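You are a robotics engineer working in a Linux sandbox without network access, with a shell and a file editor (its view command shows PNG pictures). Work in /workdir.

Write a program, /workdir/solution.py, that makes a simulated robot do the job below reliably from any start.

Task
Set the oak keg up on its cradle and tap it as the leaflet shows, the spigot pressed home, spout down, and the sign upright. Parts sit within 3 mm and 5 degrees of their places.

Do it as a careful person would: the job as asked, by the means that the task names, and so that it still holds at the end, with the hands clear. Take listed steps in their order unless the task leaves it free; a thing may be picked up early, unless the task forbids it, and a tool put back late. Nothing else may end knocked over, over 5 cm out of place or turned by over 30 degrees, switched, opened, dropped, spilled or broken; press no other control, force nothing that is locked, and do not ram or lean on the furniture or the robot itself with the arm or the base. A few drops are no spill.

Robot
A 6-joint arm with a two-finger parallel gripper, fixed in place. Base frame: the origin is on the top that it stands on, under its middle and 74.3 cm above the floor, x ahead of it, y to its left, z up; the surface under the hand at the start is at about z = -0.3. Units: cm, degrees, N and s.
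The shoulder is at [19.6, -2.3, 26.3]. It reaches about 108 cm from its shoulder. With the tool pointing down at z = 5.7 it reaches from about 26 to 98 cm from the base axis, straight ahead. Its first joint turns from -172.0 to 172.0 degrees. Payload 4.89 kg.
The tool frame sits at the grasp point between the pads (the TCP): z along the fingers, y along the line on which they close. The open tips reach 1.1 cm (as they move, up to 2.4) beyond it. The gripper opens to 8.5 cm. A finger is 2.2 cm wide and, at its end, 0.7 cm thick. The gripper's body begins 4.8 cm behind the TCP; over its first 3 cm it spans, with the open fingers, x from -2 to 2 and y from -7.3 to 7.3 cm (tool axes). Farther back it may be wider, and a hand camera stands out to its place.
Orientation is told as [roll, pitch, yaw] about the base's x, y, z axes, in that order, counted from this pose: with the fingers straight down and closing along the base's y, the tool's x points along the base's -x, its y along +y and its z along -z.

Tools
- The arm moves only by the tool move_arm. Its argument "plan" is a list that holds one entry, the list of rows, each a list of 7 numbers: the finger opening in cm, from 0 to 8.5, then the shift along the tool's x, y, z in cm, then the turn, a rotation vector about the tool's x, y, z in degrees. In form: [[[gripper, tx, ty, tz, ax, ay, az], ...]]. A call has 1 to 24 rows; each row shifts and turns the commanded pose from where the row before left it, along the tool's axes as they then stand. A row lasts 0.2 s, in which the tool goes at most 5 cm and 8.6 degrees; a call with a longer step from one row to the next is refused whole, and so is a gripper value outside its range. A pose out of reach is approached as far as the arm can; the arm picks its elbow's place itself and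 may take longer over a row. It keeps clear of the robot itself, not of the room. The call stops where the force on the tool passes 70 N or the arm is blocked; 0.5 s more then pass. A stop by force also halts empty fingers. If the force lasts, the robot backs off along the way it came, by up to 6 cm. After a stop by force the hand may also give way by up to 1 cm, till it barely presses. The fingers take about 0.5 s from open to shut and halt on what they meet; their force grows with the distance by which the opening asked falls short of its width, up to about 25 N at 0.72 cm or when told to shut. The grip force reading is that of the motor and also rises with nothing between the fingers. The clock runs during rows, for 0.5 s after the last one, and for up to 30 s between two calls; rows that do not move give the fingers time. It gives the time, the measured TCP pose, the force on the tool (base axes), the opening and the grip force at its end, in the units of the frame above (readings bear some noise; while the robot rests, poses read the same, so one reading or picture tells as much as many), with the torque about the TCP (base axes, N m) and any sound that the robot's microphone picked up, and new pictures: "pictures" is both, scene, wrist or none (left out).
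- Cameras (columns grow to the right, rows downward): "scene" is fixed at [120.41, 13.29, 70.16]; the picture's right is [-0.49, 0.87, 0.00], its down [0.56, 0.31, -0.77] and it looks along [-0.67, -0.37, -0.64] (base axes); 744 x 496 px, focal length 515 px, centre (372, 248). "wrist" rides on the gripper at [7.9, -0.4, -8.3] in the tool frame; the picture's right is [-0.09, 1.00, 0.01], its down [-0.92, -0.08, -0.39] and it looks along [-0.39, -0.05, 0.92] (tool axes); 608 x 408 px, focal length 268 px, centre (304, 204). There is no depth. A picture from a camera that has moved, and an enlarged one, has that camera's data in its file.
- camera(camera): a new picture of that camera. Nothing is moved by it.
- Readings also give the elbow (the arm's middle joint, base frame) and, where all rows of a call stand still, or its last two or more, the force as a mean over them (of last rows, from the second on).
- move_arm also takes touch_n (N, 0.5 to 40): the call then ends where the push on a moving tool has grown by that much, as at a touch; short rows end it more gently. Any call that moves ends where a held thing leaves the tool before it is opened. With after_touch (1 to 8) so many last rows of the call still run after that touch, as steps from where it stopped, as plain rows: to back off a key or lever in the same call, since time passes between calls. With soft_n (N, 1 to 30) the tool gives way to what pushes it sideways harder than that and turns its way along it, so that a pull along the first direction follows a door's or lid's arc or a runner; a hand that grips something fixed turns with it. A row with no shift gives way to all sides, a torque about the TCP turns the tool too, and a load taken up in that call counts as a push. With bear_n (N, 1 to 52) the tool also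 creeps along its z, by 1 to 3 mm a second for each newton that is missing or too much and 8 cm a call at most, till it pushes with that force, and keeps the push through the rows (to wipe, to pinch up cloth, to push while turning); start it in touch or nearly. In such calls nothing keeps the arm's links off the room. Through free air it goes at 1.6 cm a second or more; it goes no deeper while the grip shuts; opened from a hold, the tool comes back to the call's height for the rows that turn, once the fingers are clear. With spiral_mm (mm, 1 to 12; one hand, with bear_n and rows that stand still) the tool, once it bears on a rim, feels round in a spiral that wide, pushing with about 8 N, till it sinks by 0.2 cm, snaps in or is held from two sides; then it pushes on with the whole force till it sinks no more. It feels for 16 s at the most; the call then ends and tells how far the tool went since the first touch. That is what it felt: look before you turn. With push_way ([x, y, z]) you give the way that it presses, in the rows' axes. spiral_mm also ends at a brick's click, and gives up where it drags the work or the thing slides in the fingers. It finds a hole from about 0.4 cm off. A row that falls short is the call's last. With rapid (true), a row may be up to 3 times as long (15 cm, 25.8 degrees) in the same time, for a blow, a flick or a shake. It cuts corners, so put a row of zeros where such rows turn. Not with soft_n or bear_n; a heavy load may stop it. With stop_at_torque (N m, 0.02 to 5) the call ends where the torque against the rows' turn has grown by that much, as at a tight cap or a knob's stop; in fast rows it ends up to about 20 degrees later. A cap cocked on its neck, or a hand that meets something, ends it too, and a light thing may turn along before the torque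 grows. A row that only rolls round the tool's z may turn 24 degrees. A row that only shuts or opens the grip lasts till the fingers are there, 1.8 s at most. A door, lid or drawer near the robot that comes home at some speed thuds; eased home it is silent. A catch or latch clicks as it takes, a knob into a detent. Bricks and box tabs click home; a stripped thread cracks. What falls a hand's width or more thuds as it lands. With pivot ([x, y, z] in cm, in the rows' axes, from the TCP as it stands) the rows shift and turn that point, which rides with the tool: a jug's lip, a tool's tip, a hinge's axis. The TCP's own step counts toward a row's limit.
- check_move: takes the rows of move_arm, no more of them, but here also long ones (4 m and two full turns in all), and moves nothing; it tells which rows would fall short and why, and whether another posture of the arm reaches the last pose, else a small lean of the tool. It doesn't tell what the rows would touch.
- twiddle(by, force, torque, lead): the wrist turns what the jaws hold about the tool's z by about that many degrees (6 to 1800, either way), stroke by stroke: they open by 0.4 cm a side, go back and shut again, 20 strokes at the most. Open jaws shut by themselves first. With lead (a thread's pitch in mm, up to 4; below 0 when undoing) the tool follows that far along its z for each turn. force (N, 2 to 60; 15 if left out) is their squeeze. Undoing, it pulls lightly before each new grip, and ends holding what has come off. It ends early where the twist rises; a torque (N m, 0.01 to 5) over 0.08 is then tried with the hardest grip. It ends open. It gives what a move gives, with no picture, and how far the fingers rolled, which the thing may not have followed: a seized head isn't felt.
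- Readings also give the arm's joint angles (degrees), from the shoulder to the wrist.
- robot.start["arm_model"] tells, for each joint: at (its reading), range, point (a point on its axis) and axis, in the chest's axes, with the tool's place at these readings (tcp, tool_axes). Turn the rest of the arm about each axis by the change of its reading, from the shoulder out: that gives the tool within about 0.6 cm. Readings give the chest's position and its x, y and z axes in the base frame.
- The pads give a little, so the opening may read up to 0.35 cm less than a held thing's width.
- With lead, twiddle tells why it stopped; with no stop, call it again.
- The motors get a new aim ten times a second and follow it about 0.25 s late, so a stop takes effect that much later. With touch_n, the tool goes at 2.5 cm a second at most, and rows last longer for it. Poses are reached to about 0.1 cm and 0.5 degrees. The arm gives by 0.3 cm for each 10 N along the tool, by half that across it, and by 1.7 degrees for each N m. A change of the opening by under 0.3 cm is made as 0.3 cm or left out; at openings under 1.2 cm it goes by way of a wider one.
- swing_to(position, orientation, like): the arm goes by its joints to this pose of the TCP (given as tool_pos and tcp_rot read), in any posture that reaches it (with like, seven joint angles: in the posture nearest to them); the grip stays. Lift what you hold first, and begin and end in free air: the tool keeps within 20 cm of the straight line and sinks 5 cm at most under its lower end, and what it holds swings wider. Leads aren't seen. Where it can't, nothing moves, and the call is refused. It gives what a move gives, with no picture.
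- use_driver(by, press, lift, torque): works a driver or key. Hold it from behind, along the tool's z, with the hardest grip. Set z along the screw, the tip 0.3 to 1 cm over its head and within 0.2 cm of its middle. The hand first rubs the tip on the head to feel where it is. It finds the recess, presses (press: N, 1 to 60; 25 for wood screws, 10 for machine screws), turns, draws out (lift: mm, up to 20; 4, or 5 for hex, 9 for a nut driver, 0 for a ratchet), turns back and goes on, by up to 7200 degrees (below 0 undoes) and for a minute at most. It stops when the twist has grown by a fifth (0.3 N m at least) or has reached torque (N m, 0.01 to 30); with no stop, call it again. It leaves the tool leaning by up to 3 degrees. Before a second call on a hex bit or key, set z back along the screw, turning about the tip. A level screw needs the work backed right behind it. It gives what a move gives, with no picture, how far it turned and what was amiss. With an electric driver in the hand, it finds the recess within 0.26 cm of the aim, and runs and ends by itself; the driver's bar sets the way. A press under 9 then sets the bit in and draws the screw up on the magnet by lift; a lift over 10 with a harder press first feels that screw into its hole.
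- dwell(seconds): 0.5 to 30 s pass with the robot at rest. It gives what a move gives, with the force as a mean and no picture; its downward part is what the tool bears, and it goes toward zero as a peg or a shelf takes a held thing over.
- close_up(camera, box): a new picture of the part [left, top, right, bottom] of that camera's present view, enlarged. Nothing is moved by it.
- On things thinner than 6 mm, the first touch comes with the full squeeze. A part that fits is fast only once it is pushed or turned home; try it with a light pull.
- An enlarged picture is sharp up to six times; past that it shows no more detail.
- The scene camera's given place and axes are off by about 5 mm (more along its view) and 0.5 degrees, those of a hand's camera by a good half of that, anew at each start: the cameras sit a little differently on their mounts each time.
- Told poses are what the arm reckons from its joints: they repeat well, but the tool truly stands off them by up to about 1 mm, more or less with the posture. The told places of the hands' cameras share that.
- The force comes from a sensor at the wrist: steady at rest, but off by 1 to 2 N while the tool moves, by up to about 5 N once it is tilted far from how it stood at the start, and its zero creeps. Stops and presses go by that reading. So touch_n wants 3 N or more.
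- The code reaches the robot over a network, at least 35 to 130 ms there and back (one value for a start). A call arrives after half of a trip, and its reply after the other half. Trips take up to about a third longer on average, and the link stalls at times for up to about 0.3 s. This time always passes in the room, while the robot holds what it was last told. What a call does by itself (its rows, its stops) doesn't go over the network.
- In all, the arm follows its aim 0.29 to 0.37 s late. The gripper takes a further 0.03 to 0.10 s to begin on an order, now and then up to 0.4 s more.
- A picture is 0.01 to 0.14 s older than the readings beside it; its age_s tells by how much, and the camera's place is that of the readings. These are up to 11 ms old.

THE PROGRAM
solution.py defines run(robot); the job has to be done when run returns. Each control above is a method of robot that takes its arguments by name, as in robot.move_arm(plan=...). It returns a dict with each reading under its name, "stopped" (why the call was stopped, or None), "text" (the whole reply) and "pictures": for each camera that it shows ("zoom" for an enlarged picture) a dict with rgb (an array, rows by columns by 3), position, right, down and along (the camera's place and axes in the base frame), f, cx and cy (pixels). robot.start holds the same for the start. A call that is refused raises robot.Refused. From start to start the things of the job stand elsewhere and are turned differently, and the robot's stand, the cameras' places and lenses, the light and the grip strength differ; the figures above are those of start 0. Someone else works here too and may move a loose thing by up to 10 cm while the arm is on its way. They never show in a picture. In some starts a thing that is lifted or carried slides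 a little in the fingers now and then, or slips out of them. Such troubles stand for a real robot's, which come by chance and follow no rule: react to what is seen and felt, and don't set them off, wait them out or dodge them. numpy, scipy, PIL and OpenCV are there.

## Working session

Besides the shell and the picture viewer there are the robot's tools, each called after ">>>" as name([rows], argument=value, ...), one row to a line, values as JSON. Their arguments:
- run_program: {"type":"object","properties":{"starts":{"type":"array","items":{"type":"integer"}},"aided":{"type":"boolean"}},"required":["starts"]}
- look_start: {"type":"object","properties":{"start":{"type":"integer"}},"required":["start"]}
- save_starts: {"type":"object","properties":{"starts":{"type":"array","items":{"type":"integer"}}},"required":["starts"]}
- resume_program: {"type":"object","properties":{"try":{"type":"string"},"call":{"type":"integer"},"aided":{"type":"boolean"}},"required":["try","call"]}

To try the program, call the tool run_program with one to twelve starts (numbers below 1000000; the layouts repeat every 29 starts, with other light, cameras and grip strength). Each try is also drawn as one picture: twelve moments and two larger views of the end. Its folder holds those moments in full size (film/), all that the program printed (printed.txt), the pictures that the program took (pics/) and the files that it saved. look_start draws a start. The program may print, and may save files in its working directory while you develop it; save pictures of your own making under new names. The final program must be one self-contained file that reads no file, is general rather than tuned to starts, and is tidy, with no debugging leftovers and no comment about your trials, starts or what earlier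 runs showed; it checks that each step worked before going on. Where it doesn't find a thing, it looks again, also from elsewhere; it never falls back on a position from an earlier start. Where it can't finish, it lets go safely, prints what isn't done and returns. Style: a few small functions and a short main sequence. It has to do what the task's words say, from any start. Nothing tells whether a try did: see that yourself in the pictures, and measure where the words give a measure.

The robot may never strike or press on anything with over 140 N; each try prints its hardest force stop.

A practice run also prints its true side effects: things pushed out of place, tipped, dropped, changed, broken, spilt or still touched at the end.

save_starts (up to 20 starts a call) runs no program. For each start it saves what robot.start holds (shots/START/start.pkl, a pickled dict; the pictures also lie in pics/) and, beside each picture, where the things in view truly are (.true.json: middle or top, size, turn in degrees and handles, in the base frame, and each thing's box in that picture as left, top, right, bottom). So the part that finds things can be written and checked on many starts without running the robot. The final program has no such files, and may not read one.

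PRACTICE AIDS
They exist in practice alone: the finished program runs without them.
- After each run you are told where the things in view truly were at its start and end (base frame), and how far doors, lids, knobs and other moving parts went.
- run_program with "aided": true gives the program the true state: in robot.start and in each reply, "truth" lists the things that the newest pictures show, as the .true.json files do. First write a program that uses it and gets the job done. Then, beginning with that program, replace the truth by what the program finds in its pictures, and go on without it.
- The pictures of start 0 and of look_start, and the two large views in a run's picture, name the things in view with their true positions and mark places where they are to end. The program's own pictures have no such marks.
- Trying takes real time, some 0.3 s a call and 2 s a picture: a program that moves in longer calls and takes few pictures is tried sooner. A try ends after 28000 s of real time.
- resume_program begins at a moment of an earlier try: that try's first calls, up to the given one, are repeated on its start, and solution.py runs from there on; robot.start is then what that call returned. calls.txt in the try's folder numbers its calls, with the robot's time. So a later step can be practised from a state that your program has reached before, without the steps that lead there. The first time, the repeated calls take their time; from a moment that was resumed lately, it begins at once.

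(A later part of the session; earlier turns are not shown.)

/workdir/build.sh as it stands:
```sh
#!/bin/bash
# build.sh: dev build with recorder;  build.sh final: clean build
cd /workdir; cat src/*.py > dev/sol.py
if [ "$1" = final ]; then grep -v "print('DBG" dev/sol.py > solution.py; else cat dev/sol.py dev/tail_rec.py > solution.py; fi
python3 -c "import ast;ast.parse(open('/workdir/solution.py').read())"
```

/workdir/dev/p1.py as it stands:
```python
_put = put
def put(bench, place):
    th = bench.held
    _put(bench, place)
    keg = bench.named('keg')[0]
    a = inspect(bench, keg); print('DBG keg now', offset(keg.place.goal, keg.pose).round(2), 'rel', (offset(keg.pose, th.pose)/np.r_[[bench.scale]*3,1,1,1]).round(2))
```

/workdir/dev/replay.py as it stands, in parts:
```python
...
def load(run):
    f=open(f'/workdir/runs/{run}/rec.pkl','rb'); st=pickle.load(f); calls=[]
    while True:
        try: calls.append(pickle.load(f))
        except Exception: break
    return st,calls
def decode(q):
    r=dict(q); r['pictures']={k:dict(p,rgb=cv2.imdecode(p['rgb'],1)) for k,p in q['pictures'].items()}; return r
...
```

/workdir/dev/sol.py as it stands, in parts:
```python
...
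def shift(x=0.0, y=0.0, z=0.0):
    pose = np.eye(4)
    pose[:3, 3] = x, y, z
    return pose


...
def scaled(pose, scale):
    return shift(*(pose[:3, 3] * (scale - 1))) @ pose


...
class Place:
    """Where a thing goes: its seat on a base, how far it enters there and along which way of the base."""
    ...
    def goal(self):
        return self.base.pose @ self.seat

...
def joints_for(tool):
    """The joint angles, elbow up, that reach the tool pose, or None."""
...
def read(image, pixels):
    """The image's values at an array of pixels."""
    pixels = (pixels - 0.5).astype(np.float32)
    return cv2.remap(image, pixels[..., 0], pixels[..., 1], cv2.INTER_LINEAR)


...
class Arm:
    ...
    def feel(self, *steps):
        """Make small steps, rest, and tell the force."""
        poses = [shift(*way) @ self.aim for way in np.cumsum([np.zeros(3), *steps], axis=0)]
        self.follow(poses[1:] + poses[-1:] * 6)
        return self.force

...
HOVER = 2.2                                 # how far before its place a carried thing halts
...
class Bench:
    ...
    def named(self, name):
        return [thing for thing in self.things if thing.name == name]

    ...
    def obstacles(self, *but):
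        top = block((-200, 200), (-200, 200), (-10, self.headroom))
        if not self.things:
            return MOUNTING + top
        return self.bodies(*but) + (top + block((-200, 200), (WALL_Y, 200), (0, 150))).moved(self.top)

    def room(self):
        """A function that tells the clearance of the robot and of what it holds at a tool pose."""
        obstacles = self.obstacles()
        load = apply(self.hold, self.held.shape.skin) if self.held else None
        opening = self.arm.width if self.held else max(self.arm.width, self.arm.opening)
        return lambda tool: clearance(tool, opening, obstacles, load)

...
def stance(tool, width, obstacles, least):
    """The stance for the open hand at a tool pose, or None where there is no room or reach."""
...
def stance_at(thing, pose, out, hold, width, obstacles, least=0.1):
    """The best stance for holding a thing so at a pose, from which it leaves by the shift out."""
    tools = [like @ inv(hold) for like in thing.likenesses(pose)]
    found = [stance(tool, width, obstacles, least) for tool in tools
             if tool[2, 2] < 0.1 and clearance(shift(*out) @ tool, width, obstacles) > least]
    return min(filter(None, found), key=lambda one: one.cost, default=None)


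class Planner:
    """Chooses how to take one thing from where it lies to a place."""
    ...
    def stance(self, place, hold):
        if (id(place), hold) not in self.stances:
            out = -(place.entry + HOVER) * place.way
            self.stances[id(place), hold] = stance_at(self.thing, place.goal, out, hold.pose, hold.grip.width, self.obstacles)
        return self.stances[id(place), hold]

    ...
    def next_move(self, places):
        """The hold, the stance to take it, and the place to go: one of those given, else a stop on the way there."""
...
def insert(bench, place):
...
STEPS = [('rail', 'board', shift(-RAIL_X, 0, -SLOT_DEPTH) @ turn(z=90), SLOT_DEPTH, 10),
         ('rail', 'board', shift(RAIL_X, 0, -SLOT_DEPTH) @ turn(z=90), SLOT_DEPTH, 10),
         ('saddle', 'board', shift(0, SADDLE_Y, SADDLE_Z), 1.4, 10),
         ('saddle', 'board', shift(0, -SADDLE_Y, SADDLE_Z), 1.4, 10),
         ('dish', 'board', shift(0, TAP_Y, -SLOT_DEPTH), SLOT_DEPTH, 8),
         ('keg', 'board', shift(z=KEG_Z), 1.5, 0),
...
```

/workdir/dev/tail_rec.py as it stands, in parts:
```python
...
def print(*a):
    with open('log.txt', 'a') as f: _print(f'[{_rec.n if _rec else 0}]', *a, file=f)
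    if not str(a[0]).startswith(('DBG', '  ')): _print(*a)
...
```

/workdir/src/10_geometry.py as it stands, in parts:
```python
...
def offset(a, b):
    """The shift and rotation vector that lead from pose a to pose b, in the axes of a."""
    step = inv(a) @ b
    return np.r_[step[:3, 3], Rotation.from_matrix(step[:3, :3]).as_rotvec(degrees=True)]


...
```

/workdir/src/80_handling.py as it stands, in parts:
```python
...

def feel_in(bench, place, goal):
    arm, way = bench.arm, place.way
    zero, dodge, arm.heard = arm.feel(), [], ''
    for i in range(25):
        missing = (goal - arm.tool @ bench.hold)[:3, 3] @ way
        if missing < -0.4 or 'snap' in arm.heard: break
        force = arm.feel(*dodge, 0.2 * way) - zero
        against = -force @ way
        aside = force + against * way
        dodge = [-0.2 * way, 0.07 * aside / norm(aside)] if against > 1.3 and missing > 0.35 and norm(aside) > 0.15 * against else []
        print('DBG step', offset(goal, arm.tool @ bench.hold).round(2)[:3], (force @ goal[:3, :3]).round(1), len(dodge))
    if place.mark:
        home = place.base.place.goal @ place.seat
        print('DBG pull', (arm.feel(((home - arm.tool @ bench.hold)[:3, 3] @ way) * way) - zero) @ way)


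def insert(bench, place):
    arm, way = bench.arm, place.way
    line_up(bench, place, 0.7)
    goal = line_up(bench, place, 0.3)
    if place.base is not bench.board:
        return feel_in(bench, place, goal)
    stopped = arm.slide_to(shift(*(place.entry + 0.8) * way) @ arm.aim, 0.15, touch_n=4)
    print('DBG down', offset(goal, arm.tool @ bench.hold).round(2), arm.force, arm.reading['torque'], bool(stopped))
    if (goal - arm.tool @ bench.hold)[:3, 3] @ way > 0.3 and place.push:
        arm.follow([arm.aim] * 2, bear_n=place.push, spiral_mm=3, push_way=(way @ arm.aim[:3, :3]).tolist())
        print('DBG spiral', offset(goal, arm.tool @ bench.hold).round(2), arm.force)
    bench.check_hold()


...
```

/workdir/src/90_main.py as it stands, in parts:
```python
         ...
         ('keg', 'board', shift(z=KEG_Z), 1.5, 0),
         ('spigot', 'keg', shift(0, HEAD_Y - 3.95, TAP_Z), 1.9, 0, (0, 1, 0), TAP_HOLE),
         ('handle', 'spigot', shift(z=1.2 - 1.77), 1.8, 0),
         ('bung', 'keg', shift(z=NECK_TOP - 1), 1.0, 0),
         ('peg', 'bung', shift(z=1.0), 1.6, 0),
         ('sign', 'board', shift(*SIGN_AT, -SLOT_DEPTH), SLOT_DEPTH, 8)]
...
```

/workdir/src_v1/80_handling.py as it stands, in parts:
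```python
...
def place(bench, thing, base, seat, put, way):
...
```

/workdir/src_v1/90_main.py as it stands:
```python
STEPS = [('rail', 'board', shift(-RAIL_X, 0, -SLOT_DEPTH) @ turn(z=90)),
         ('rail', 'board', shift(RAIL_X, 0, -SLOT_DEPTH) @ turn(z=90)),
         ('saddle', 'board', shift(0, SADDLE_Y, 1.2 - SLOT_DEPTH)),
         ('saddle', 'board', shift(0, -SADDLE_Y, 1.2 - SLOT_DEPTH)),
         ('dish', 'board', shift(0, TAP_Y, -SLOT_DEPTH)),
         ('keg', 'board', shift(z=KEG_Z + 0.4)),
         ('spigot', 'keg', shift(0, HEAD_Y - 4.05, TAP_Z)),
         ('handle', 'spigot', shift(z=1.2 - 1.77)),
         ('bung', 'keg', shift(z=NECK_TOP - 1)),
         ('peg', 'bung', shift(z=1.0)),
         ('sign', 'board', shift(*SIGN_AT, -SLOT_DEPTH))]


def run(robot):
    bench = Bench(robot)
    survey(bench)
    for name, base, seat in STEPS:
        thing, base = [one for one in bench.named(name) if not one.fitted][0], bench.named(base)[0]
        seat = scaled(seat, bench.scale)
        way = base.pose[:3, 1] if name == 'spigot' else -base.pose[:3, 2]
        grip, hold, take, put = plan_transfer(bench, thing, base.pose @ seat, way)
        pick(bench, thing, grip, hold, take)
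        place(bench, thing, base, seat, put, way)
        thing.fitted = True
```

View /workdir/start0/pics/000_scene.png

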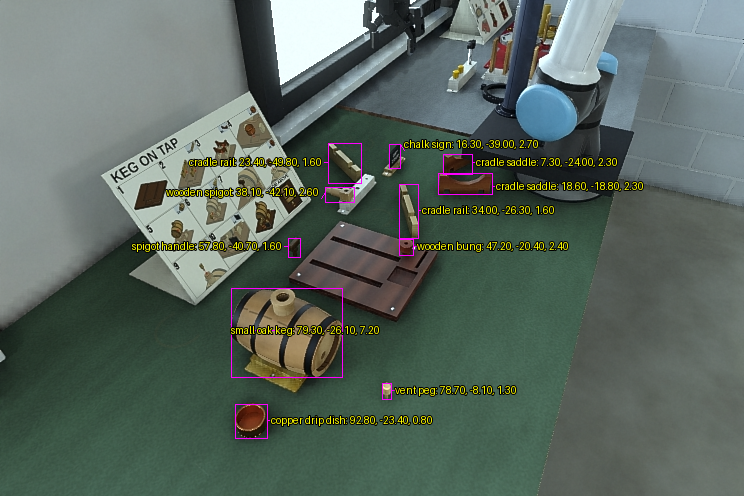

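```bash
cd /workdir && ./L 014 | head -90; echo ......; ./L 013 | head -80
```

```text
[283] ==== spigot
[286] neighbour handle 0.67
[287] before spigot [-0.02 0.06 -0.01 -0.14 0.08 -0.01] 0.94 lean 3 cost 0 5
[289] grip 2.24 2.24 [0.53 -0.31 0.4] None
[293] hold [-0.03 -0.02 -0.01 0.16 0.1 -0.28] 0.89
[293] base [-0.03 0.04 0.04 0. -0. 0.] 0.6
[294] over [0.01 -2.42 -0.01 0.06 0.07 0.05] [0.4 0.3 -0.1]
[295] hold [-0.01 0.02 0.02 -0.1 -0.04 -0.01] 0.88
[295] base [-0.02 0.04 0.04 -0. 0. -0.] 0.58
[296] over [0.03 -2.07 0.01 -0.04 0.03 0.05] [0.9 0.1 -0.2]
[298] step [-0.02 -1.89 0.02] [0.4 0.1 0.1] 0
[299] step [-0.04 -1.7 0.01] [0.3 0.1 0.3] 0
[300] step [0.02 -1.48 -0.01] [0.4 0.1 0.1] 0
[301] step [-0.04 -1.28 0.07] [0.4 0.3 -0.4] 0
[302] step [0.05 -1.04 0.05] [0. 0.2 -0.3] 0
[303] step [-0. -0.85 0.04] [0.2 0.2 -0.2] 0
[304] step [-0.06 -0.65 0.04] [0.4 -0.1 -0.] 0
[305] step [0.02 -0.43 0.03] [0.3 -0.1 -0.3] 0
[306] step [0.01 -0.31 0.03] [0.2 0. -0.1] 0
[307] step [-0.05 -0.14 0.01] [0.2 -1.6 -0.5] 0
[308] step [-0.02 0.05 0.01] [0.4 -2.5 -0.2] 0
[309] step [-0.05 0.24 -0.] [0.4 -2.5 -1.1] 0
[310] SOUND heard: snap
[310] step [-0.02 0.52 0.02] [0.7 -3.4 0.6] 0
[311] pull 2.1288252210322836
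[319] inspected spigot [-0.04 0.11 -0.07 0.66 -0.09 0.04] 0.95
[325] keg now [-0.03 0.05 0.01 0.38 0.02 -0.03] rel [-0.01 -11.25 -2.42 0.13 -0.18 0.06]
[325] ==== handle
[329] before handle [0. -0.01 -0.02 0.27 0.1 0.43] 0.83 lean 1 cost 5 2
[331] grip 3.17 3.17 [0.45 -0.16 0.1] None
[335] hold [-0.05 0.08 0. 0.45 0.35 0.01] 0.83
[335] base [0.01 0.05 0.02 -0.01 0.02 0.01] 0.91
[336] over [-0.03 0.01 2.41 0.26 0.36 -0.07] [0.5 0. 0.3]
[337] hold [0.02 -0.04 0.02 0.07 0.02 -0.06] 0.83
[337] base [0.01 0.04 0.01 -0.01 0.02 0.05] 0.89
[338] over [-0.01 -0.07 2.01 -0.17 0.27 -0.17] [0.4 -0.3 0.1]
[340] step [0.02 -0.06 1.83] [-0.2 -0.3 -0.3] 0
[341] step [0.01 -0.04 1.6] [0.1 0.1 0.] 0
[342] step [0.02 0.01 1.42] [-0. 0.7 1.8] 2
[343] step [0.01 0.1 1.39] [0. -0.3 -0.] 0
[344] step [-0.01 0.09 1.19] [0.1 0.1 -0.1] 0
[345] step [-0.02 0.09 0.99] [0.1 0.2 0.1] 0
[346] step [-0.02 0.08 0.77] [0. -0.1 0.1] 0
[347] step [-0.03 0.1 0.57] [-0.1 -0.3 0.] 0
[348] step [-0.01 0.08 0.35] [0.2 -0.1 0.1] 0
[349] step [0. 0.07 0.14] [0.1 0.2 0.2] 0
[350] step [0. 0.07 0.1] [0.1 0.2 2.2] 0
[351] step [-0.03 0.08 -0.12] [0. -0.8 3.1] 0
[352] step [-0.02 0.06 -0.31] [-0. -0.5 2.8] 0
[353] step [-0.07 0.09 -0.38] [0.9 -1.7 6.2] 0
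[354] step [-0.06 0.04 -0.52] [-0.3 -3.8 8.4] 0
[362] inspected handle [-0.08 -0.35 0.1 -10.43 0.73 0.16] 0.83
[368] keg now [-0.03 0.18 0.01 0.37 0.01 -0.03] rel [-0.1 -11.77 -2.88 -10.29 0.55 0.21]
[373] before handle [-0.13 -0.29 0.07 -7.18 0.97 0.27] 0.74 lean 1 cost 9 7
[375] grip 3.17 3.17 [0.24 -0.47 0.64] None
[379] hold [-0.13 -0.7 -0.85 -24.02 3.92 2.87] 0.82
[379] base [0.08 0.11 -0.03 -0. -0. 0.05] 0.79
[380] over [0.07 0. 2.39 0.14 -0.04 0.18] [0.3 -0.1 -0.1]
[381] hold [-0. -0.03 -0.08 0.53 -0.15 0.04] 0.75
[381] base [0. 0. 0. 0. 0. 0.] 0.0
[383] over [0.08 0.05 1.93 0.17 -0.25 -0.14] [0.5 0.4 0.2]
[385] step [0.08 0.04 1.81] [0.1 -0.2 -0.1] 0
[386] step [0.07 0.05 1.61] [0.1 -0.4 0.3] 0
[387] step [0.09 0.05 1.39] [-0.1 -0.2 -0.] 0
[388] step [0.08 0.03 1.19] [-0.2 -0.2 -0.1] 0
[389] step [0.06 0.05 0.98] [-0.1 -0.2 -0.1] 0
[390] step [0.11 -0.06 0.79] [-0.6 -0.3 0.1] 0
[391] step [0.07 -0.04 0.58] [-0.7 -0.2 0.8] 0
[392] step [0.08 -0.04 0.47] [-0.6 -0.4 2.1] 2
[393] step [-0.02 -0.05 0.49] [-0.1 -0.2 2.2] 0
[394] step [-0.01 -0.07 0.35] [-0.1 0.7 5.7] 0
[395] step [0.04 -0.14 0.31] [-0.4 0.8 7.4] 0
[396] step [0.12 -0.15 0.24] [-1.4 2. 11.7] 0
[397] step [0.15 -0.18 0.21] [0. 4.7 15.8] 0
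[398] step [0.17 -0.12 0.13] [-0. 5.2 20.] 0
[399] step [0.22 -0.13 0.08] [-0.9 7.3 23.8] 0
[400] step [0.25 -0.14 0.03] [1.3 8.6 26.7] 0
[401] step [0.32 -0.13 -0.1] [1.9 10.5 29.8] 0
[402] step [0.26 -0.03 -0.32] [2.5 13.1 31.4] 0
[403] step [0.26 -0.23 -0.54] [3.3 8.5 28.3] 0
[411] inspected handle [0.14 -0.2 -0.47 -2.56 -0.06 12.08] 0.38
[417] keg now [-0.06 0.36 0.01 4.25 -0.45 -1.38] rel [0.11 -11.58 -2.71 -1.13 -1.67 -166.51]
[440] found handle [0.06 0.06 0.05 0.04] 0.26 [52.65 -44.39 2.08] 2.0
[446] found handle [0.06 0.06 0.05 0.04] 0.3 [52.68 -44.51 2.68] 0.4
[452] found handle [0.06 0.06 0.05 0.04] 0.34 [43.9 -21.92 1.97] 1.5
[458] found handle [0.06 0.06 0.05 0.04] 0.15 [31.82 -41.92 1.14] 2.7
[506] found handle [0.07 0.07 0.06 0.04] 0.24 [21.2 -45.1 1.03] 0.5
[513] found handle [0.07 0.07 0.06 0.04] 0.24 [57.28 -21.14 1.31] 1.1
[519] found handle [0.07 0.07 0.06 0.04] 0.16 [112.98 -18.63 0.79] 0.7
[526] found handle [0.07 0.07 0.06 0.04] 0.17 [58.54 -20.51 0.99] 0.9
......
[283] ==== spigot
[286] neighbour handle 0.6
[287] before spigot [-0.02 0.05 -0.01 -0.13 0.12 0.03] 0.94 lean 3 cost 0 5
[289] grip 2.24 2.24 [0.48 -0.21 0.48] None
[293] hold [-0.03 0. 0.02 0.16 0.24 0.01] 0.88
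[293] base [-0.02 0.04 0.03 -0.01 0. -0.02] 0.43
[294] over [-0.01 -2.3 -0.08 -0.03 -0.03 -0.08] [0.4 -0.1 -0.3]
[295] hold [-0.01 0. 0.01 -0.07 0.12 -0.06] 0.87
[295] base [-0.01 0.03 0.02 -0. 0. -0.01] 0.14
[296] over [-0. -1.96 -0.06 -0.11 0.09 -0.16] [0.2 0. 0.1]
[298] step [-0.03 -1.87 -0.04] [0.1 -0.1 -0.] 
[299] step [-0.05 -1.68 -0.07] [-0. -0.1 -0.3] 
[301] step [0.01 -1.56 -0.06] [-0.2 -0.1 -0.4] keg [-0.03 0.03 0.04 -0.38 0.05 -0.23] 0.15
[302] step [-0.02 -1.44 -0.06] [-0.4 -0.1 -0.] 
[303] step [-0.04 -1.26 -0.06] [0.1 -2.4 0.4] 
[305] step [-0.06 -1.11 -0.03] [0.4 -2.2 0.3] keg [-0.06 0.1 0.11 -0.7 0.11 -0.43] 0.08
[306] step [0. -0.9 -0.02] [-0.7 -0.1 0.1] 
[307] step [-0.02 -0.8 -0.05] [-0. -0.2 -0.1] 
[309] step [-0.03 -0.67 -0.02] [-0. -0.2 -0.4] keg [-0.06 0.11 0.12 -0.78 0.13 -0.48] 0.09
[310] step [-0.08 -0.49 -0.] [-0. -0.6 0.2] 
[311] step [-0.03 -0.35 -0.] [-0.6 -0.4 -0.3] 
[313] step [-0.01 -0.22 -0.02] [-0.5 -0.1 -0.5] keg [-0.06 0.11 0.12 -0.78 0.13 -0.48] 0.00
[314] step [-0.04 -0.03 -0.02] [-0.1 0.1 -0.6] 
[315] step [-0.07 0.07 -0.03] [0.3 -0.3 -0.4] 
[317] step [-0.01 0.22 -0.05] [-0.3 -2.1 -0.7] keg [-0.06 0.11 0.12 -0.78 0.13 -0.48] 0.00
[318] SOUND heard: snap
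[318] step [-0.06 0.42 -0.01] [0.1 -1.6 -0.1] 
[319] hold [-0. 0.03 -0.07 -0.9 -0.01 -0.05] 0.84
[327] inspected spigot [-0.05 0.39 -0.08 -0.06 0.28 0.25] 0.93
[333] keg now [-0.03 0.24 -0.01 0.57 0.01 -0.1] 0.8725151846180212
[333] ==== handle
[337] before handle [-0.02 0. -0.02 0.26 0.04 0.57] 0.83 lean 1 cost 5 2
[339] grip 3.17 3.17 [0.42 0.04 0.37] None
[343] hold [-0.07 0.08 -0.03 0.39 0.51 -0.12] 0.86
[343] base [-0.01 0.02 0.01 0.01 0.02 -0.18] 0.9
[344] over [-0.14 0.03 2.17 -0.09 -0.01 -0.29] [0.3 0. 0.1]
[345] hold [0.03 -0.06 0.03 -0.01 0.1 -0.] 0.84
[345] base [0. 0.01 0.02 0.01 0.08 -0.06] 0.91
[346] over [-0.11 0.07 1.83 -0.1 0.04 -0.41] [0.7 -0.4 0.3]
[348] step [-0.12 0.06 1.76] [0.1 -0.2 -0.] 
[349] step [-0.13 0.07 1.58] [0.5 0. 0.2] 
[351] step [-0.13 0.07 1.54] [0.8 -0. 2.1] keg [0.01 0.01 -0.07 0.04 -0.02 -0.05] 0.46
[352] step [-0.13 0.07 1.39] [0.9 -0.3 2.4] 
[353] step [-0.12 0.08 1.15] [0.2 0.1 0.2] 
[355] step [-0.11 0.05 1.06] [0. -0. -0.2] keg [0.06 0. -0.15 -0.45 -0.12 -0.85] 0.43
[356] step [-0.1 0.05 0.82] [0.3 0.1 -0.2] 
[357] step [-0.12 0.06 0.69] [0.3 0.1 -0.] 
[359] step [-0.11 0.05 0.49] [0.3 -0. -0.2] keg [0.06 0.01 -0.12 -1.1 -0.11 -0.84] 0.45
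[360] step [-0.12 0.06 0.42] [0.3 -0. -0.4] 
[361] step [-0.1 0.05 0.31] [0.1 0.1 -0.3] 
[363] step [-0.1 0.04 0.1] [0. -0. -0.3] keg [0.1 -0.02 -0.21 0.44 -0.19 -0.21] 0.11
[364] step [-0.1 0.06 0.02] [0.1 -0.2 1.1] 
[365] step [-0.12 0.06 -0.06] [0.3 -0.8 3.5] 
[367] step [-0.14 0.03 -0.26] [0.1 -1.2 3.7] keg [0.07 -0.02 -0.21 0.48 -0.13 -0.7] 0.14
[368] step [-0.15 0.04 -0.3] [0.5 -0.8 4.6] 
[369] hold [0.01 0.04 -0.02 -0. 0.28 0.16] 0.81
[377] inspected handle [-0.12 0.13 0.07 1.36 0.2 -0.21] 0.91
[383] keg now [-0. 0.34 0.01 0.85 -0.04 -0.86] 0.8250748551076006
[383] ==== bung
[387] before bung [-0.03 0.05 -0. -0. -0. 0.] 0.03 lean 0 cost 0 0
[387] the bung is not where it was
[409] found bung [0.44 0.06 0.03 0.02] 0.94 [54.9 -47.17 0.51] 0.1
[414] before bung [0.02 0.03 -0.02 -0.04 0.01 -0.01] 0.9 lean 0 cost 0 7
[416] grip 2.72 2.8 [0.39 -0.11 0.33] None
[421] hold [0.03 0.02 -0.01 0.01 -0.2 0.] 0.85
[421] base [0.05 0.05 -0.02 0.03 -0.03 0.07] 0.83
[422] over [-0.11 0.09 1.49 0.04 0. -0.01] [0.9 0.3 0.3]
[423] hold [-0.01 0.04 -0. 0.07 0.09 -0.] 0.86
[423] base [0.05 0.06 -0.02 -0.03 0.04 0.11] 0.86
[424] over [-0.17 0.09 1.17 0.13 0.01 -0.] [0.7 -0.1 0.4]
[426] step [-0.14 0.1 1.08] [0.4 0.2 0.2] 
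[427] step [-0.13 0.1 0.9] [0.5 0.1 0.] 
[429] step [-0.15 0.1 0.76] [0.3 0.1 -0.2] keg [0.07 0.05 -0.04 -0.09 0.48 0.14] 0.85
[430] step [-0.12 0.09 0.73] [1.6 -0.5 3.8] 
[431] step [-0.13 0.1 0.72] [1.5 -1. 6.9] 
[433] step [-0.12 0.11 0.71] [2.1 -1.3 9.3] keg [0.07 0.07 -0.06 -0.06 0.2 0.13] 0.86
[434] step [-0.09 0.1 0.65] [3. -1.8 11.3] 
[435] step [-0.09 0.08 0.38] [2.2 -1.7 8.6] 
[437] step [-0.09 0.09 0.37] [2.9 -2.4 12.1] keg [0.04 0.09 -0.03 -0.1 0.18 0.13] 0.88
[438] step [-0.06 0.1 0.24] [3.3 -2.7 13.] 
```

```bash
cd /workdir && cat dev/pics.py dev/replay.py dev/plan_all.py dev/util.py; ls runs/011_start7 runs/013_start7 runs/014_start7
```

```text
# pics.py run base n1 n2 ... : tile the pictures of these calls
import sys,glob; from replay import *; import util
run=sorted(glob.glob(f'/workdir/runs/{sys.argv[1]}*'))[-1].split('/')[-1]; st,calls=load(run); base=int(sys.argv[2]); ims=[]
for n in sys.argv[3:]:
    n=int(n)
    while not calls[n-base-1][2]['pictures']: n-=1
    im=list(decode(calls[n-base-1][2])['pictures'].values())[0]['rgb'].copy(); cv2.putText(im,str(n),(5,20),0,.7,(255,255,0),2); ims.append(cv2.resize(im,(486,326),interpolation=cv2.INTER_AREA))
util.tile(ims,3,'/workdir/tmp/a.png')
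import pickle, cv2, sys, numpy as np
sys.path.insert(0,'/workdir/dev')
def load(run):
    f=open(f'/workdir/runs/{run}/rec.pkl','rb'); st=pickle.load(f); calls=[]
    while True:
        try: calls.append(pickle.load(f))
        except Exception: break
    return st,calls
def decode(q):
    r=dict(q); r['pictures']={k:dict(p,rgb=cv2.imdecode(p['rgb'],1)) for k,p in q['pictures'].items()}; return r
class End(Exception): pass
class Fake:
    class Refused(Exception): pass
    def __init__(s,run): s.start,s.calls=load(run); s.n=0
    def __getattr__(s,name):
        def call(**kw):
            if s.n>=len(s.calls): raise End()
            nm,k,q=s.calls[s.n]; s.n+=1
            if nm!=name: raise End(f'call {s.n}: {name} instead of {nm}')
            return decode(q)
        return call
import sol, util, sys, time
from sol import *
NM={'cradle rail':'rail','cradle saddle':'saddle','small oak keg':'keg','spigot handle':'handle','wooden bung':'bung','vent peg':'peg','copper drip dish':'dish','chalk sign':'sign','wooden spigot':'spigot'}
def from_truth(s):
    T=util.truth(s); S=[t for t in T if 'wooden spigot' in t['name']][0]; R=[t for t in T if 'rail' in t['name']][0]; sc=R['size'][0]/17.02; z=R['foot_top_z'][0]
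    b=Bench.__new__(Bench); b.scale=sc; b.held=None; b.headroom=0
    sp=shift(*S['centre'][:2],z+4*sc)@turn(z=S['yaw'])@shift(y=-2.25*sc)
    rack=sp@shift(5.5*sc,0,-4*sc); B=rack@shift(-22,-11.1,1.6*sc)
    b.things=[Thing('board',sc,B),Thing('rack',sc,rack),Thing('stand',sc,B@shift(38.6,9.05,-1.6*sc)),Thing('chock',sc,B@shift(-25,-1,-1.6*sc)),Thing('spigot',sc,sp),Thing('keg',sc,B@shift(-25,-1,5.05*sc))]
    for t in T:
        n=NM.get(t['name'])
        if 'leaf' in t['name']: b.things.append(Thing('leaflet',t['size'][0]/41.8,shift(*t['centre'][:2],z)@turn(z=t['yaw'])@shift(y=-t['size'][1]/2)))
        elif n not in('keg','spigot'): b.things.append(Thing(n,sc,shift(*t['centre'][:2],t['foot_top_z'][0])@turn(z=t['yaw'])))
    return b
if __name__=='__main__':
  for s in map(int,sys.argv[1:]):
    b=from_truth(s); out=[]
    for name,base,seat,entry,*how in STEPS:
        place=Place(b.named(base)[0],scaled(seat,b.scale),entry*b.scale,*how)
        L=[o for o in b.named(name) if not o.place]
        if not L: b.things.append(Thing(name,b.scale,place.goal)); b.things[-1].place=place; continue
        th=L[0]; t=time.time(); P=Planner(b,th); h=P.shared_hold(P.here,place)
        out.append(f"{name}:"+(f"{h.cost:.0f}/{P.stance(P.here,h).cost:.0f}/{P.stance(place,h).cost:.0f}" if h else 'NONE')+(f'({time.time()-t:.0f}s)' if time.time()-t>4 else ''))
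        th.pose=place.goal; th.place=place
    print(s,' '.join(out),flush=True)
import numpy as np, cv2, pickle, json
from scipy.spatial.transform import Rotation as Rot
np.set_printoptions(precision=3,suppress=True,linewidth=200)
def pose(R=np.eye(3),p=(0,0,0)):
    T=np.eye(4);T[:3,:3]=R;T[:3,3]=p;return T
def rv(v): return Rot.from_rotvec(v,degrees=True).as_matrix()
def campose(p): return pose(np.array([p['right'],p['down'],p['along']]).T,p['position'])
def proj(p,P,C=None):
    C=campose(p) if C is None else C
    q=(np.asarray(P,float)-C[:3,3])@C[:3,:3]
    return q[...,:2]/q[...,2:]*p['f']+[p['cx'],p['cy']]
def ortho(p,F,xr,yr,res,C=None,grid=10):
    xs=np.arange(xr[0],xr[1],res);ys=np.arange(yr[1],yr[0],-res)
    X,Y=np.meshgrid(xs,ys);P=F[:3,3]+X[...,None]*F[:3,0]+Y[...,None]*F[:3,1]
    u=(proj(p,P,C)-.5).astype(np.float32)
    im=cv2.remap(p['rgb'],u[...,0],u[...,1],cv2.INTER_LINEAR)
    if grid:
        o=im.copy()
        for x in np.arange(np.ceil(xr[0]/grid)*grid,xr[1],grid):
            c=int(round((x-xr[0])/res));cv2.line(o,(c,0),(c,9999),(255,255,0),1);cv2.putText(im,'%g'%x,(c+1,10),0,.35,(255,255,255));cv2.putText(o,'%g'%x,(c+1,10),0,.35,(255,255,255))
        for y in np.arange(np.ceil(yr[0]/grid)*grid,yr[1],grid):
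            c=int(round((yr[1]-y)/res));cv2.line(o,(0,c),(9999,c),(255,255,0),1);cv2.putText(im,'%g'%y,(1,c-1),0,.35,(255,255,255));cv2.putText(o,'%g'%y,(1,c-1),0,.35,(255,255,255))
        im=cv2.addWeighted(im,.75,o,.25,0)
    return im
def tile(ims,cols,out):
    h=max(i.shape[0] for i in ims);w=max(i.shape[1] for i in ims);rows=-(-len(ims)//cols)
    M=np.zeros((h*rows,w*cols,3),np.uint8)
    for k,i in enumerate(ims):
        if i.ndim==2:i=np.dstack([i]*3)
        M[k//cols*h:k//cols*h+i.shape[0],k%cols*w:k%cols*w+i.shape[1]]=i
    cv2.imwrite(out,M[...,::-1])
def start(s): return pickle.load(open(f'/workdir/shots/{s}/start.pkl','rb'))
def truth(s):
    T=json.load(open(f'/workdir/shots/{s}/pics/000_scene.true.json'))['things']
    for t in json.load(open(f'/workdir/shots/{s}/pics/000_wrist.true.json'))['things']:
        if not any(t['centre']==u['centre'] for u in T):T.append(t)
    return T
def tri(obs):
    A=np.zeros((3,3));b=np.zeros(3)
    for p,u in obs:
        C=campose(p);d=C[:3,:3]@[(u[0]-p['cx'])/p['f'],(u[1]-p['cy'])/p['f'],1];d/=np.linalg.norm(d)
        M=np.eye(3)-np.outer(d,d);A+=M;b+=M@C[:3,3]
    return np.linalg.solve(A,b)
runs/011_start7:
calls.txt
film
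film.png
log.txt
pics
printed.txt
rec.pkl
solution.py
state_148_rail.pkl
state_170_rail.pkl
state_193_saddle.pkl
state_217_saddle.pkl
state_239_dish.pkl
state_261_keg.pkl
state_283_spigot.pkl

runs/013_start7:
calls.txt
film
film.png
log.txt
pics
printed.txt
rec.pkl
solution.py
state_283_spigot.pkl
state_333_handle.pkl
state_383_bung.pkl

runs/014_start7:
calls.txt
film
film.png
log.txt
pics
printed.txt
rec.pkl
solution.py
state_283_spigot.pkl
state_325_handle.pkl
```

```bash
cd /workdir && python3 - <<'E'
import re
s=open('src/80_handling.py').read()
a=s.index('def feel_in'); b=s.index('def insert')
s=s[:a]+'''def feel_in(bench, place, goal):
    """Enter in small steps, dodging the rim where it is felt, till the thing snaps in or bears on its seat."""
    arm, way = bench.arm, place.way
    zero, dodge, arm.heard, jams = arm.feel(), [], '', 0
    while jams < 6 and 'snap' not in arm.heard:
        force = arm.feel(*dodge, 0.2 * way) - zero
        against, missing = -force @ way, (goal - arm.tool @ bench.hold)[:3, 3] @ way
        aside = force + against * way
        dodge = [-0.2 * way, 0.07 * aside / norm(aside)] if against > 1.3 and missing > 0.35 else []
        jams += bool(dodge)
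        print('DBG step', offset(goal, arm.tool @ bench.hold).round(2)[:3], (force @ goal[:3, :3]).round(1), len(dodge))
        if not dodge and against > place.push or missing < (-1.0 if place.mark else -0.4):
            break
    if place.mark:
        home = place.base.place.goal @ place.seat
        print('DBG pull', (arm.feel(((home - arm.tool @ bench.hold)[:3, 3] @ way) * way) - zero) @ way)


'''+s[b:]
open('src/80_handling.py','w').write(s)
s=open('src/90_main.py').read()
s=s.replace("1.9, 0, (0, 1, 0)","1.9, 10, (0, 1, 0)").replace("1.77), 1.8, 0)","1.77), 1.8, 1.3)").replace("- 1), 1.0, 0)","- 1), 1.0, 15)").replace("1.0), 1.6, 0)","1.0), 1.6, 12)")
open('src/90_main.py','w').write(s)
E
./build.sh
```

```text
(no output)
```

>>> resume_program(try="011_start7", call=283, aided=true)

```text
start 7: the program ran to its end; ended at 753 s after 225 calls; force stops 0; side effects: none; picture: runs/015_start7/film.png
truly, at the start (base frame, cm): cradle rail middle [29.4, -33.0, 1.2], turned -10.0 degrees; cradle saddle middle [52.7, -13.6, 1.8], turned -161.0 degrees; cradle rail middle [32.2, -13.6, 1.2], turned -169.0 degrees; cradle saddle middle [20.1, -59.2, 1.8], turned 159.0 degrees; small oak keg middle [74.1, -36.0, 6.8], turned 175.0 degrees; spigot handle middle [26.1, -53.6, 1.2], turned 57.0 degrees; wooden bung middle [60.1, -47.6, 0.5], turned 97.0 degrees; vent peg middle [6.5, -35.7, 0.9], turned 52.0 degrees; copper drip dish middle [75.5, -17.3, 0.4], turned -75.0 degrees; chalk sign middle [10.0, -40.3, 2.2], turned 175.0 degrees; wooden spigot middle [31.1, -46.4, 2.2], turned 175.0 degrees
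truly, at the end (base frame, cm): cradle rail middle [45.0, -34.4, 1.9], turned -95.0 degrees; cradle saddle middle [49.5, -30.5, 3.7], turned 175.0 degrees; cradle rail middle [53.3, -35.1, 1.9], turned 85.0 degrees; cradle saddle middle [48.8, -39.0, 3.7], turned -5.0 degrees; small oak keg middle [49.1, -34.8, 10.5], turned 175.0 degrees; spigot handle middle [50.1, -24.4, 8.4], turned 175.0 degrees; wooden bung middle [49.2, -34.8, 18.1], turned -169.0 degrees; vent peg middle [6.5, -35.7, 0.9], turned 52.0 degrees; copper drip dish middle [50.1, -24.1, 1.2], turned -1.0 degrees; chalk sign middle [10.0, -40.3, 2.2], turned 175.0 degrees; wooden spigot middle [49.9, -26.5, 6.2], turned 175.0 degrees; keg leaflet middle [52.9, -63.4, 12.2], turned 167.0 degrees
the bung is not where it was
Traceback (most recent call last):
  File "solution.py", line 1419, in run
    try: _run(_rec)
         ~~~~^^^^^^
  File "solution.py", line 1389, in run
    fit(bench, *step)
    ~~~^^^^^^^^^^^^^^
  File "solution.py", line 1448, in fit
    _fit(bench, name, *a)
    ~~~~^^^^^^^^^^^^^^^^^
  File "solution.py", line 1382, in fit
    raise GiveUp(f'the {name} could not be fitted')
<run_path>.GiveUp: the bung could not be fitted

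real 339 s, robot 324 s, cpu 16
```

```bash
cd /workdir && ./L | grep -v neighbour
```

```text
[283] ==== spigot
[287] before spigot [-0.02 0.05 -0.01 -0.13 0.11 0.04] 0.94 lean 3 cost 0 5
[289] grip 2.24 2.24 [0.29 -0.22 0.51] None
[293] hold [-0.03 0.05 0.05 0.19 0.12 -0.09] 0.9
[293] base [-0.03 0.06 0.06 0. -0. 0.] 0.57
[294] over [-0.02 -2.4 0.01 0.19 0.24 -0.22] [0.4 0.2 -0.3]
[295] hold [0.01 -0.03 -0. -0.11 0.11 -0.02] 0.89
[295] base [-0.02 0.04 0.04 -0. 0. -0.] 0.57
[298] over [-0.06 -2.03 0.01 0.19 -0.16 -0.23] [0.3 0.4 -0.1]
[300] step [-0.02 -1.83 0.04] [-0.2 0.3 -0.1] 0
[301] step [-0.05 -1.64 -0.] [0. 0.4 -0.2] 0
[302] step [0.04 -1.42 -0.] [-0.1 0.4 0.] 0
[303] step [-0.01 -1.2 0.01] [-0.1 0.2 0.1] 0
[304] step [-0.03 -1.04 0.05] [-0.3 0.3 -0.3] 0
[305] step [-0.05 -0.81 0.03] [-0. 0.4 -0.7] 0
[306] step [-0.01 -0.6 0.02] [-0.3 0.3 -0.4] 0
[307] step [-0.01 -0.42 0.01] [-0.1 0.1 -0.] 0
[308] step [0.03 -0.28 0.02] [-0.6 0.4 -0.2] 0
[309] step [-0.01 -0.12 0.03] [-0.2 -1.8 -0.3] 0
[310] step [-0.06 0.13 -0.01] [-0.5 -2.2 -0.6] 0
[311] step [-0.01 0.29 -0.02] [-0.4 -2.6 -1.4] 0
[312] SOUND heard: snap
[312] step [-0.05 0.44 0.02] [-0. -3.5 -0.1] 0
[313] pull 0.20369424962284483
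[321] inspected spigot [-0.03 0.14 -0.05 0.12 -0.12 0.21] 0.93
[327] keg now [-0.04 0.1 -0.02 0.42 0.01 -0.01] rel [0. -11.27 -2.35 -0.45 -0.2 0.22]
[327] ==== handle
[331] before handle [-0.01 -0. -0.02 0.23 -0.01 0.73] 0.84 lean 1 cost 5 2
[333] grip 3.17 3.17 [0.26 -0.27 0.32] None
[338] hold [-0.02 0.05 -0.02 0.45 -0.24 -0.14] 0.88
[338] base [0.04 0.01 -0.01 0. -0. 0.03] 0.72
[339] over [0.05 -0.02 2.35 0.2 -0.28 -0.11] [0.5 -0.4 0.2]
[340] hold [0. -0.01 -0.04 -0.58 -0.05 -0.12] 0.84
[340] base [0.05 0.02 -0.01 0. 0. 0.04] 0.55
[343] over [0.04 0.04 1.97 0.11 -0.23 -0.23] [0.6 -0.3 0.1]
[345] step [0.03 0.02 1.75] [-0.1 0. -0.1] 0
[346] step [0.04 0.03 1.54] [-0.1 0. 0.1] 0
[347] step [0.03 0.04 1.33] [-0.3 0.3 2.] 2
[348] step [0.02 0.05 1.33] [-0.2 0.2 0.2] 0
[349] step [0.01 0.04 1.23] [-0.2 0.1 0.1] 0
[350] step [0.02 0.06 0.96] [-0.2 -0.1 -0.1] 0
[351] step [0.01 0.05 0.76] [-0.3 0. -0.] 0
[352] step [0.02 0.06 0.58] [-0.1 0.2 -0.] 0
[353] step [-0. 0.04 0.36] [-0.1 -0.1 -0.1] 0
[354] step [-0.01 0.06 0.17] [-0.2 0.1 0.2] 0
[355] step [0.01 0.06 0.02] [-0.3 -0.1 1.7] 0
[363] inspected handle [-0.01 -0.06 0.09 -0.57 0.03 0.07] 0.93
[369] keg now [-0.04 0.15 -0.04 0.33 -0. -0.04] rel [0.01 -11.26 -2.82 0.34 0.32 -179.68]
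[369] ==== bung
[373] before bung [-0.01 0. -0. -0. -0. 0.] 0.02 lean 0 cost 0 0
[373] the bung is not where it was
[395] found bung [0.42 0.18 0.03 0.02] 0.94 [54.91 -47.18 0.51] 0.1
[400] before bung [0. 0.03 -0.03 -0.06 0.03 0.05] 0.9 lean 0 cost 0 6
[402] grip 2.75 2.8 [0.35 0.07 0.07] None
[407] hold [0.08 0.03 -0.01 -0.02 0.25 0.] 0.84
[407] base [0.03 0.03 -0. -0.05 -0.02 0.06] 0.87
[408] over [0. 0.04 1.62 0.1 0.05 -0.] [0.3 -0.5 0.4]
[409] hold [0. 0.01 0. 0.11 -0.32 -0.] 0.85
[409] base [0.03 0.02 0. -0.05 -0. 0.07] 0.82
[410] over [-0.01 0.07 1.19 -0.2 0.11 -0.] [0.4 0. 0.3]
[412] step [0.01 0.04 1.] [0.2 0.1 -0.3] 0
[413] step [0. 0.08 0.88] [0.3 0.1 -0.3] 0
[414] step [-0.01 0.05 0.77] [0.4 0.1 2.] 2
[415] step [0.01 0.03 0.76] [-0.7 0.5 2.4] 2
[416] step [-0. 0.05 0.75] [0.6 -0.6 2.3] 2
[417] step [-0. 0.05 0.75] [0.3 -0.4 2.3] 2
[418] step [0.09 -0.01 0.72] [-1.6 1.4 1.9] 2
[419] step [0.04 0.03 0.72] [1.5 -1.1 2.2] 2
[427] inspected bung [0.01 -0.05 0.76 -0.86 0.49 0.] 0.9
[433] keg now [-0.04 0.15 -0.01 0.4 0.05 -0.16] rel [0.04 -0.01 8.38 -1.11 0.05 50.98]
[437] before bung [0.06 0.06 -0.01 0.15 -0.07 0.02] 0.88 lean 1 cost 0 0
[439] grip 2.72 2.8 [0.51 0.12 0.34] None
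[443] hold [-0.04 0.05 -0.1 0.43 2.1 -0.01] 0.83
[443] base [0.04 0.02 -0.05 -0.05 0. 0.1] 0.84
[444] over [0.03 -0. 1.64 -0.03 0.1 0.1] [0.2 0. -0.2]
[445] hold [0.02 0.01 -0.02 0.43 0.03 -0.] 0.84
[445] base [0.05 0.01 -0.03 -0.02 0.03 0.01] 0.82
[447] over [-0.04 -0.04 1.25 -0.14 -0. -0.02] [0.5 0. -0.2]
[449] step [-0.04 -0.03 1.03] [-0.3 0. 0.1] 0
[450] step [-0.01 -0.03 0.83] [-0.2 0. 0.1] 0
[451] step [-0.04 -0.03 0.71] [-0.1 -0.1 2.8] 2
[452] step [-0.08 -0.05 0.71] [0.7 1.8 2.7] 2
[453] step [-0.08 -0.05 0.71] [0.1 0.6 2.7] 2
[454] step [-0.09 -0. 0.71] [-0.4 -0.4 2.6] 2
[455] step [-0.1 -0. 0.71] [-0.1 -0.1 2.8] 2
[456] step [-0.12 -0.03 0.73] [1.3 2.1 2.3] 2
[465] inspected bung [-0.1 -0.04 0.76 0. -1.76 0.] 0.93
[471] keg now [-0.03 0.12 0.01 0.39 -0.07 -0.17] rel [-0.09 -0.01 8.4 0.02 -1.64 0.65]
[475] before bung [0.05 0.05 -0.02 0.02 -0.06 -0.02] 0.9 lean 2 cost 0 0
[477] grip 2.72 2.8 [0.1 0.6 0.68] None
[481] hold [0. 0.03 -0.08 -0.04 1.73 -0.01] 0.85
[481] base [0.06 0.03 -0.06 -0.06 0.03 0.12] 0.83
[482] over [-0.07 -0.01 1.6 0.15 -0.11 -0.08] [0.4 0.1 -0.2]
[483] hold [0.01 0.01 -0.01 0.01 0.15 -0.] 0.84
[483] base [0.04 0.04 -0.05 -0.01 0.06 0.] 0.84
[484] over [-0.04 -0.01 1.21 0.11 0.01 -0.] [0.5 -0.2 -0.1]
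[486] step [-0.04 0.02 0.98] [0. 0.1 -0.] 0
[487] step [-0.06 0.01 0.88] [0.1 -0.1 -0.1] 0
[488] step [-0.07 0.02 0.69] [-0.1 0.3 0.9] 0
[489] step [-0.07 0.03 0.66] [1.2 -1. 6.7] 2
[490] step [-0.03 0.03 0.55] [-0. -0.5 3.7] 2
[491] step [-0.01 -0.01 0.57] [-0.5 1.6 2.4] 2
[492] step [-0.02 0.01 0.56] [0.2 -1. 2.5] 2
[493] step [-0.02 0.02 0.56] [0.1 -0.5 2.4] 2
[494] step [-0.02 -0.05 0.58] [-0.1 2. 2.4] 2
[502] inspected bung [-0. 0.01 0.56 -0.36 -1.71 -0.01] 0.92
[508] keg now [-0.03 0.09 0.01 0.14 0.1 -0.04] rel [-0.03 0. 8.2 -0.11 -1.88 0.15]
[508] Traceback (most recent call last):
 File "solution.py", line 1419, in run
 try: _run(_rec)
 ~~~~^^^^^^
 File "solution.py", line 1389, in run
 fit(bench, *step)
 ~~~^^^^^^^^^^^^^^
 File "solution.py", line 1448, in fit
 _fit(bench, name, *a)
 ~~~~^^^^^^^^^^^^^^^^^
 File "solution.py", line 1382, in fit
 raise GiveUp(f'the {name} could not be fitted')
<run_path>.GiveUp: the bung could not be fitted

[508] real 339 s, robot 324 s, cpu 16
```

```bash
cd /workdir && python3 - <<'E'
s=open('src/80_handling.py').read()
s=s.replace("if against > 1.3 and missing > 0.35 else []","if 6 > against > 1.3 and missing > 0.35 and jams < 2 else []")
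s=s.replace("while jams < 6 and 'snap'","while 'snap'")
open('src/80_handling.py','w').write(s)
s=open('src/90_main.py').read()
s=s.replace("- 1), 1.0, 15)","- 1), 1.0, 30)").replace("1.0), 1.6, 12)","1.0), 1.6, 20)")
open('src/90_main.py','w').write(s)
E
./build.sh; echo '{"state":"/workdir/runs/015_start7/state_369_bung.pkl","patch":"/workdir/dev/p1.py"}' > dev/cfg.json; head -3 runs/015_start7/calls.txt | cut -c1-200; wc -l runs/015_start7/calls.txt
```

```text
1 0.1 s camera
2 0.7 s check_move
3 3.8 s move_arm
508 runs/015_start7/calls.txt
```

>>> resume_program(try="015_start7", call=369, aided=true)

```text
start 7: the program ran to its end; ended at 708 s after 113 calls; force stops 0; side effects: none; picture: runs/016_start7/film.png
truly, at the start (base frame, cm): cradle rail middle [29.4, -33.0, 1.2], turned -10.0 degrees; cradle saddle middle [52.7, -13.6, 1.8], turned -161.0 degrees; cradle rail middle [32.2, -13.6, 1.2], turned -169.0 degrees; cradle saddle middle [20.1, -59.2, 1.8], turned 159.0 degrees; small oak keg middle [74.1, -36.0, 6.8], turned 175.0 degrees; spigot handle middle [26.1, -53.6, 1.2], turned 57.0 degrees; wooden bung middle [60.1, -47.6, 0.5], turned 97.0 degrees; vent peg middle [6.5, -35.7, 0.9], turned 52.0 degrees; copper drip dish middle [75.5, -17.3, 0.4], turned -75.0 degrees; chalk sign middle [10.0, -40.3, 2.2], turned 175.0 degrees; wooden spigot middle [31.1, -46.4, 2.2], turned 175.0 degrees
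truly, at the end (base frame, cm): cradle rail middle [45.0, -34.4, 1.9], turned -95.0 degrees; cradle saddle middle [49.6, -30.5, 3.7], turned 175.0 degrees; cradle rail middle [53.3, -35.1, 1.9], turned 85.0 degrees; cradle saddle middle [48.8, -39.0, 3.7], turned -5.0 degrees; small oak keg middle [49.1, -34.8, 10.5], turned 175.0 degrees; spigot handle middle [50.1, -24.4, 8.4], turned 175.0 degrees; wooden bung middle [49.2, -34.9, 17.5], turned -98.0 degrees; vent peg middle [5.6, -36.7, 0.0], turned 143.0 degrees; copper drip dish middle [50.1, -24.1, 1.2], turned -1.0 degrees; chalk sign middle [10.0, -40.3, 2.2], turned 175.0 degrees; wooden spigot middle [49.9, -26.5, 6.2], turned 175.0 degrees
the bung is not where it was
there is no way to the place of the peg
there is no way to the place of the peg
the peg is not where it was
no grip takes the peg to its place
Traceback (most recent call last):
  File "solution.py", line 1419, in run
    try: _run(_rec)
         ~~~~^^^^^^
  File "solution.py", line 1389, in run
    fit(bench, *step)
    ~~~^^^^^^^^^^^^^^
  File "solution.py", line 1448, in fit
    _fit(bench, name, *a)
    ~~~~^^^^^^^^^^^^^^^^^
  File "solution.py", line 1382, in fit
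    raise GiveUp(f'the {name} could not be fitted')
<run_path>.GiveUp: the peg could not be fitted

real 251 s, robot 171 s, cpu 80
```

```bash
cd /workdir && ./L | grep -v neighbour
```

```text
[369] ==== bung
[373] before bung [0.04 -0.05 0. 0. 0. 0.] 0.03 lean 0 cost 0 0
[373] the bung is not where it was
[395] found bung [0.42 0.07 0.03 0.02] 0.93 [54.9 -47.18 0.51] 0.1
[400] before bung [0.02 0.04 -0.02 -0.03 0. -0.01] 0.9 lean 0 cost 0 6
[402] grip 2.72 2.8 [0.33 -0.05 0.39] None
[407] hold [0.03 0.04 -0.05 0.06 1.43 0.] 0.82
[407] base [0.03 0.03 -0.01 -0.03 -0.05 0.14] 0.88
[408] over [-0.03 0.07 1.62 -0.07 0.35 -0.] [0.5 -0.5 0.]
[409] hold [0. 0.03 0.03 0.14 0.07 -0.] 0.84
[409] base [-0. 0.05 0.01 -0.03 0. 0.1] 0.82
[411] over [-0. 0.04 1.21 0.32 -0.1 0.01] [0.7 0. 0.3]
[413] step [-0. 0.09 0.99] [0.3 -0.1 -0.3] 0
[414] step [-0.01 0.07 0.79] [0.2 0. -0.4] 0
[415] step [0. 0.1 0.69] [-0.2 -0.4 3.4] 2
[416] step [-0.03 -0.01 0.69] [1.1 2.2 1.6] 2
[417] step [-0.02 -0. 0.68] [-1.5 -0.5 2.5] 0
[418] step [-0. 0.05 0.56] [-0.4 -0.2 4.] 0
[419] step [-0.01 0.06 0.54] [-0.8 -1.2 6.7] 0
[420] step [0. 0.1 0.35] [-0.6 -0.9 7.8] 0
[421] step [0.01 0.11 0.34] [-2.4 -0.8 11.5] 0
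[422] step [0.01 0.1 0.13] [0.2 -1.7 11.7] 0
[423] step [0.02 0.1 0.08] [-0.5 -2.4 15.4] 0
[424] step [0.04 0.08 -0.07] [-0.2 -0.8 16.6] 0
[425] step [0.05 0.1 -0.17] [0.2 -3.6 19.2] 0
[426] step [0.05 0.1 -0.22] [0.2 -3.8 21.5] 0
[427] step [0.05 0.1 -0.24] [-0.7 -5.3 27.4] 0
[428] step [0.05 0.09 -0.25] [-1. -6.8 32.2] 0
[436] inspected bung [0.01 0.01 0.08 -1.22 0.15 0.] 0.91
[442] keg now [-0.03 0.12 -0.02 0.26 0.14 -0.19] rel [-0.04 0.03 7.66 -1.18 -0.79 70.18]
[442] ==== peg
[446] before peg [-0.01 0.03 0. 0.1 0.03 0.01] 0.84 lean 10 cost 24 9
[448] grip 1.28 1.31 [0.19 -0.51 -0.1] None
[449] there is no way to the place of the peg
[453] before peg [-0.04 -0.02 0. 0.05 0.04 -0.] 0.84 lean 10 cost 24 9
[455] grip 1.28 1.31 [0.2 -0.47 -0.06] None
[456] there is no way to the place of the peg
[460] before peg [0.14 -0.32 -0. 0.01 -0.11 0.03] 0.31 lean 10 cost 24 9
[460] the peg is not where it was
[482] found peg [0.28 0.06 0.05 0.04] 0.91 [5.61 -36.83 -0.05] 90.5
[482] no grip takes the peg to its place
[482] Traceback (most recent call last):
 File "solution.py", line 1419, in run
 try: _run(_rec)
 ~~~~^^^^^^
 File "solution.py", line 1389, in run
 fit(bench, *step)
 ~~~^^^^^^^^^^^^^^
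 File "solution.py", line 1448, in fit
 _fit(bench, name, *a)
 ~~~~^^^^^^^^^^^^^^^^^
 File "solution.py", line 1382, in fit
 raise GiveUp(f'the {name} could not be fitted')
<run_path>.GiveUp: the peg could not be fitted

[482] real 251 s, robot 171 s, cpu 80
```

```bash
cd /workdir/dev && cat > st.py <<'E'
# helpers: load a state dump with the current sol classes
import pickle, sys, glob, numpy as np
sys.path.insert(0,'/workdir/dev')
import sol
from sol import *
from replay import *
np.set_printoptions(precision=2,suppress=True,linewidth=200)
class U(pickle.Unpickler):
    def find_class(s,m,n):
        if hasattr(sol,n) and not m.startswith(('numpy','builtins')): return getattr(sol,n)
        return super().find_class(m,n)
def state(pat):
    f=sorted(glob.glob('/workdir/runs/'+pat))[-1]; return U(open(f,'rb')).load()
E
cat > t6.py <<'E'
from st import *
import time
b=state('016*/state_442*'); st,calls=load('016_start7')
print([ (i+370,c[0]) for i,c in enumerate(calls)][73:82])
th=b.named('peg')[0]; name,base,seat,entry,*how=STEPS[9]
place=Place(b.named(base)[0],scaled(seat,b.scale),entry*b.scale,*how)
P=Planner(b,th); hold,take,pl=P.next_move([place]); print(joints_for(take.tool),joints_for(P.stance(place,hold).tool))
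b.held,b.hold=th,hold.pose; b.arm.reading=decode(calls[449-370][2]); b.arm.aim=b.arm.tool
out=-(place.entry+HOVER)*place.way
there=stance_at(th,place.goal,out,b.hold,b.arm.width,b.obstacles(),-0.1); room=b.room()
t=time.time(); print(room(b.arm.aim),room(shift(*out)@there.tool),time.time()-t)
print([round(room(shift(z=z)@b.arm.aim),2) for z in range(0,30,2)])
print(joints_for(b.arm.aim),joints_for(there.tool))
E
OMP_NUM_THREADS=1 python3 t6.py
```

```text
[(443, 'check_move'), (444, 'move_arm'), (445, 'camera'), (446, 'close_up'), (447, 'move_arm'), (448, 'move_arm'), (449, 'move_arm'), (450, 'check_move'), (451, 'move_arm')]
[-104.5    21.29  142.23  158.94   98.66  -58.87] [-56.65  16.78 104.61 115.29  82.19  58.22]
0.7225279551724917 2.200000000000003 0.003165006637573242
[np.float64(0.72), np.float64(0.72), np.float64(0.72), np.float64(0.72), np.float64(0.72), np.float64(0.72), np.float64(0.72), np.float64(0.72), np.float64(0.72), np.float64(0.72), np.float64(0.72), np.float64(0.72), np.float64(0.72), np.float64(0.72), np.float64(0.72)]
[-104.5    14.68  141.55  151.52   98.61  -58.88] [-56.65  16.78 104.61 115.29  82.19  58.22]
```

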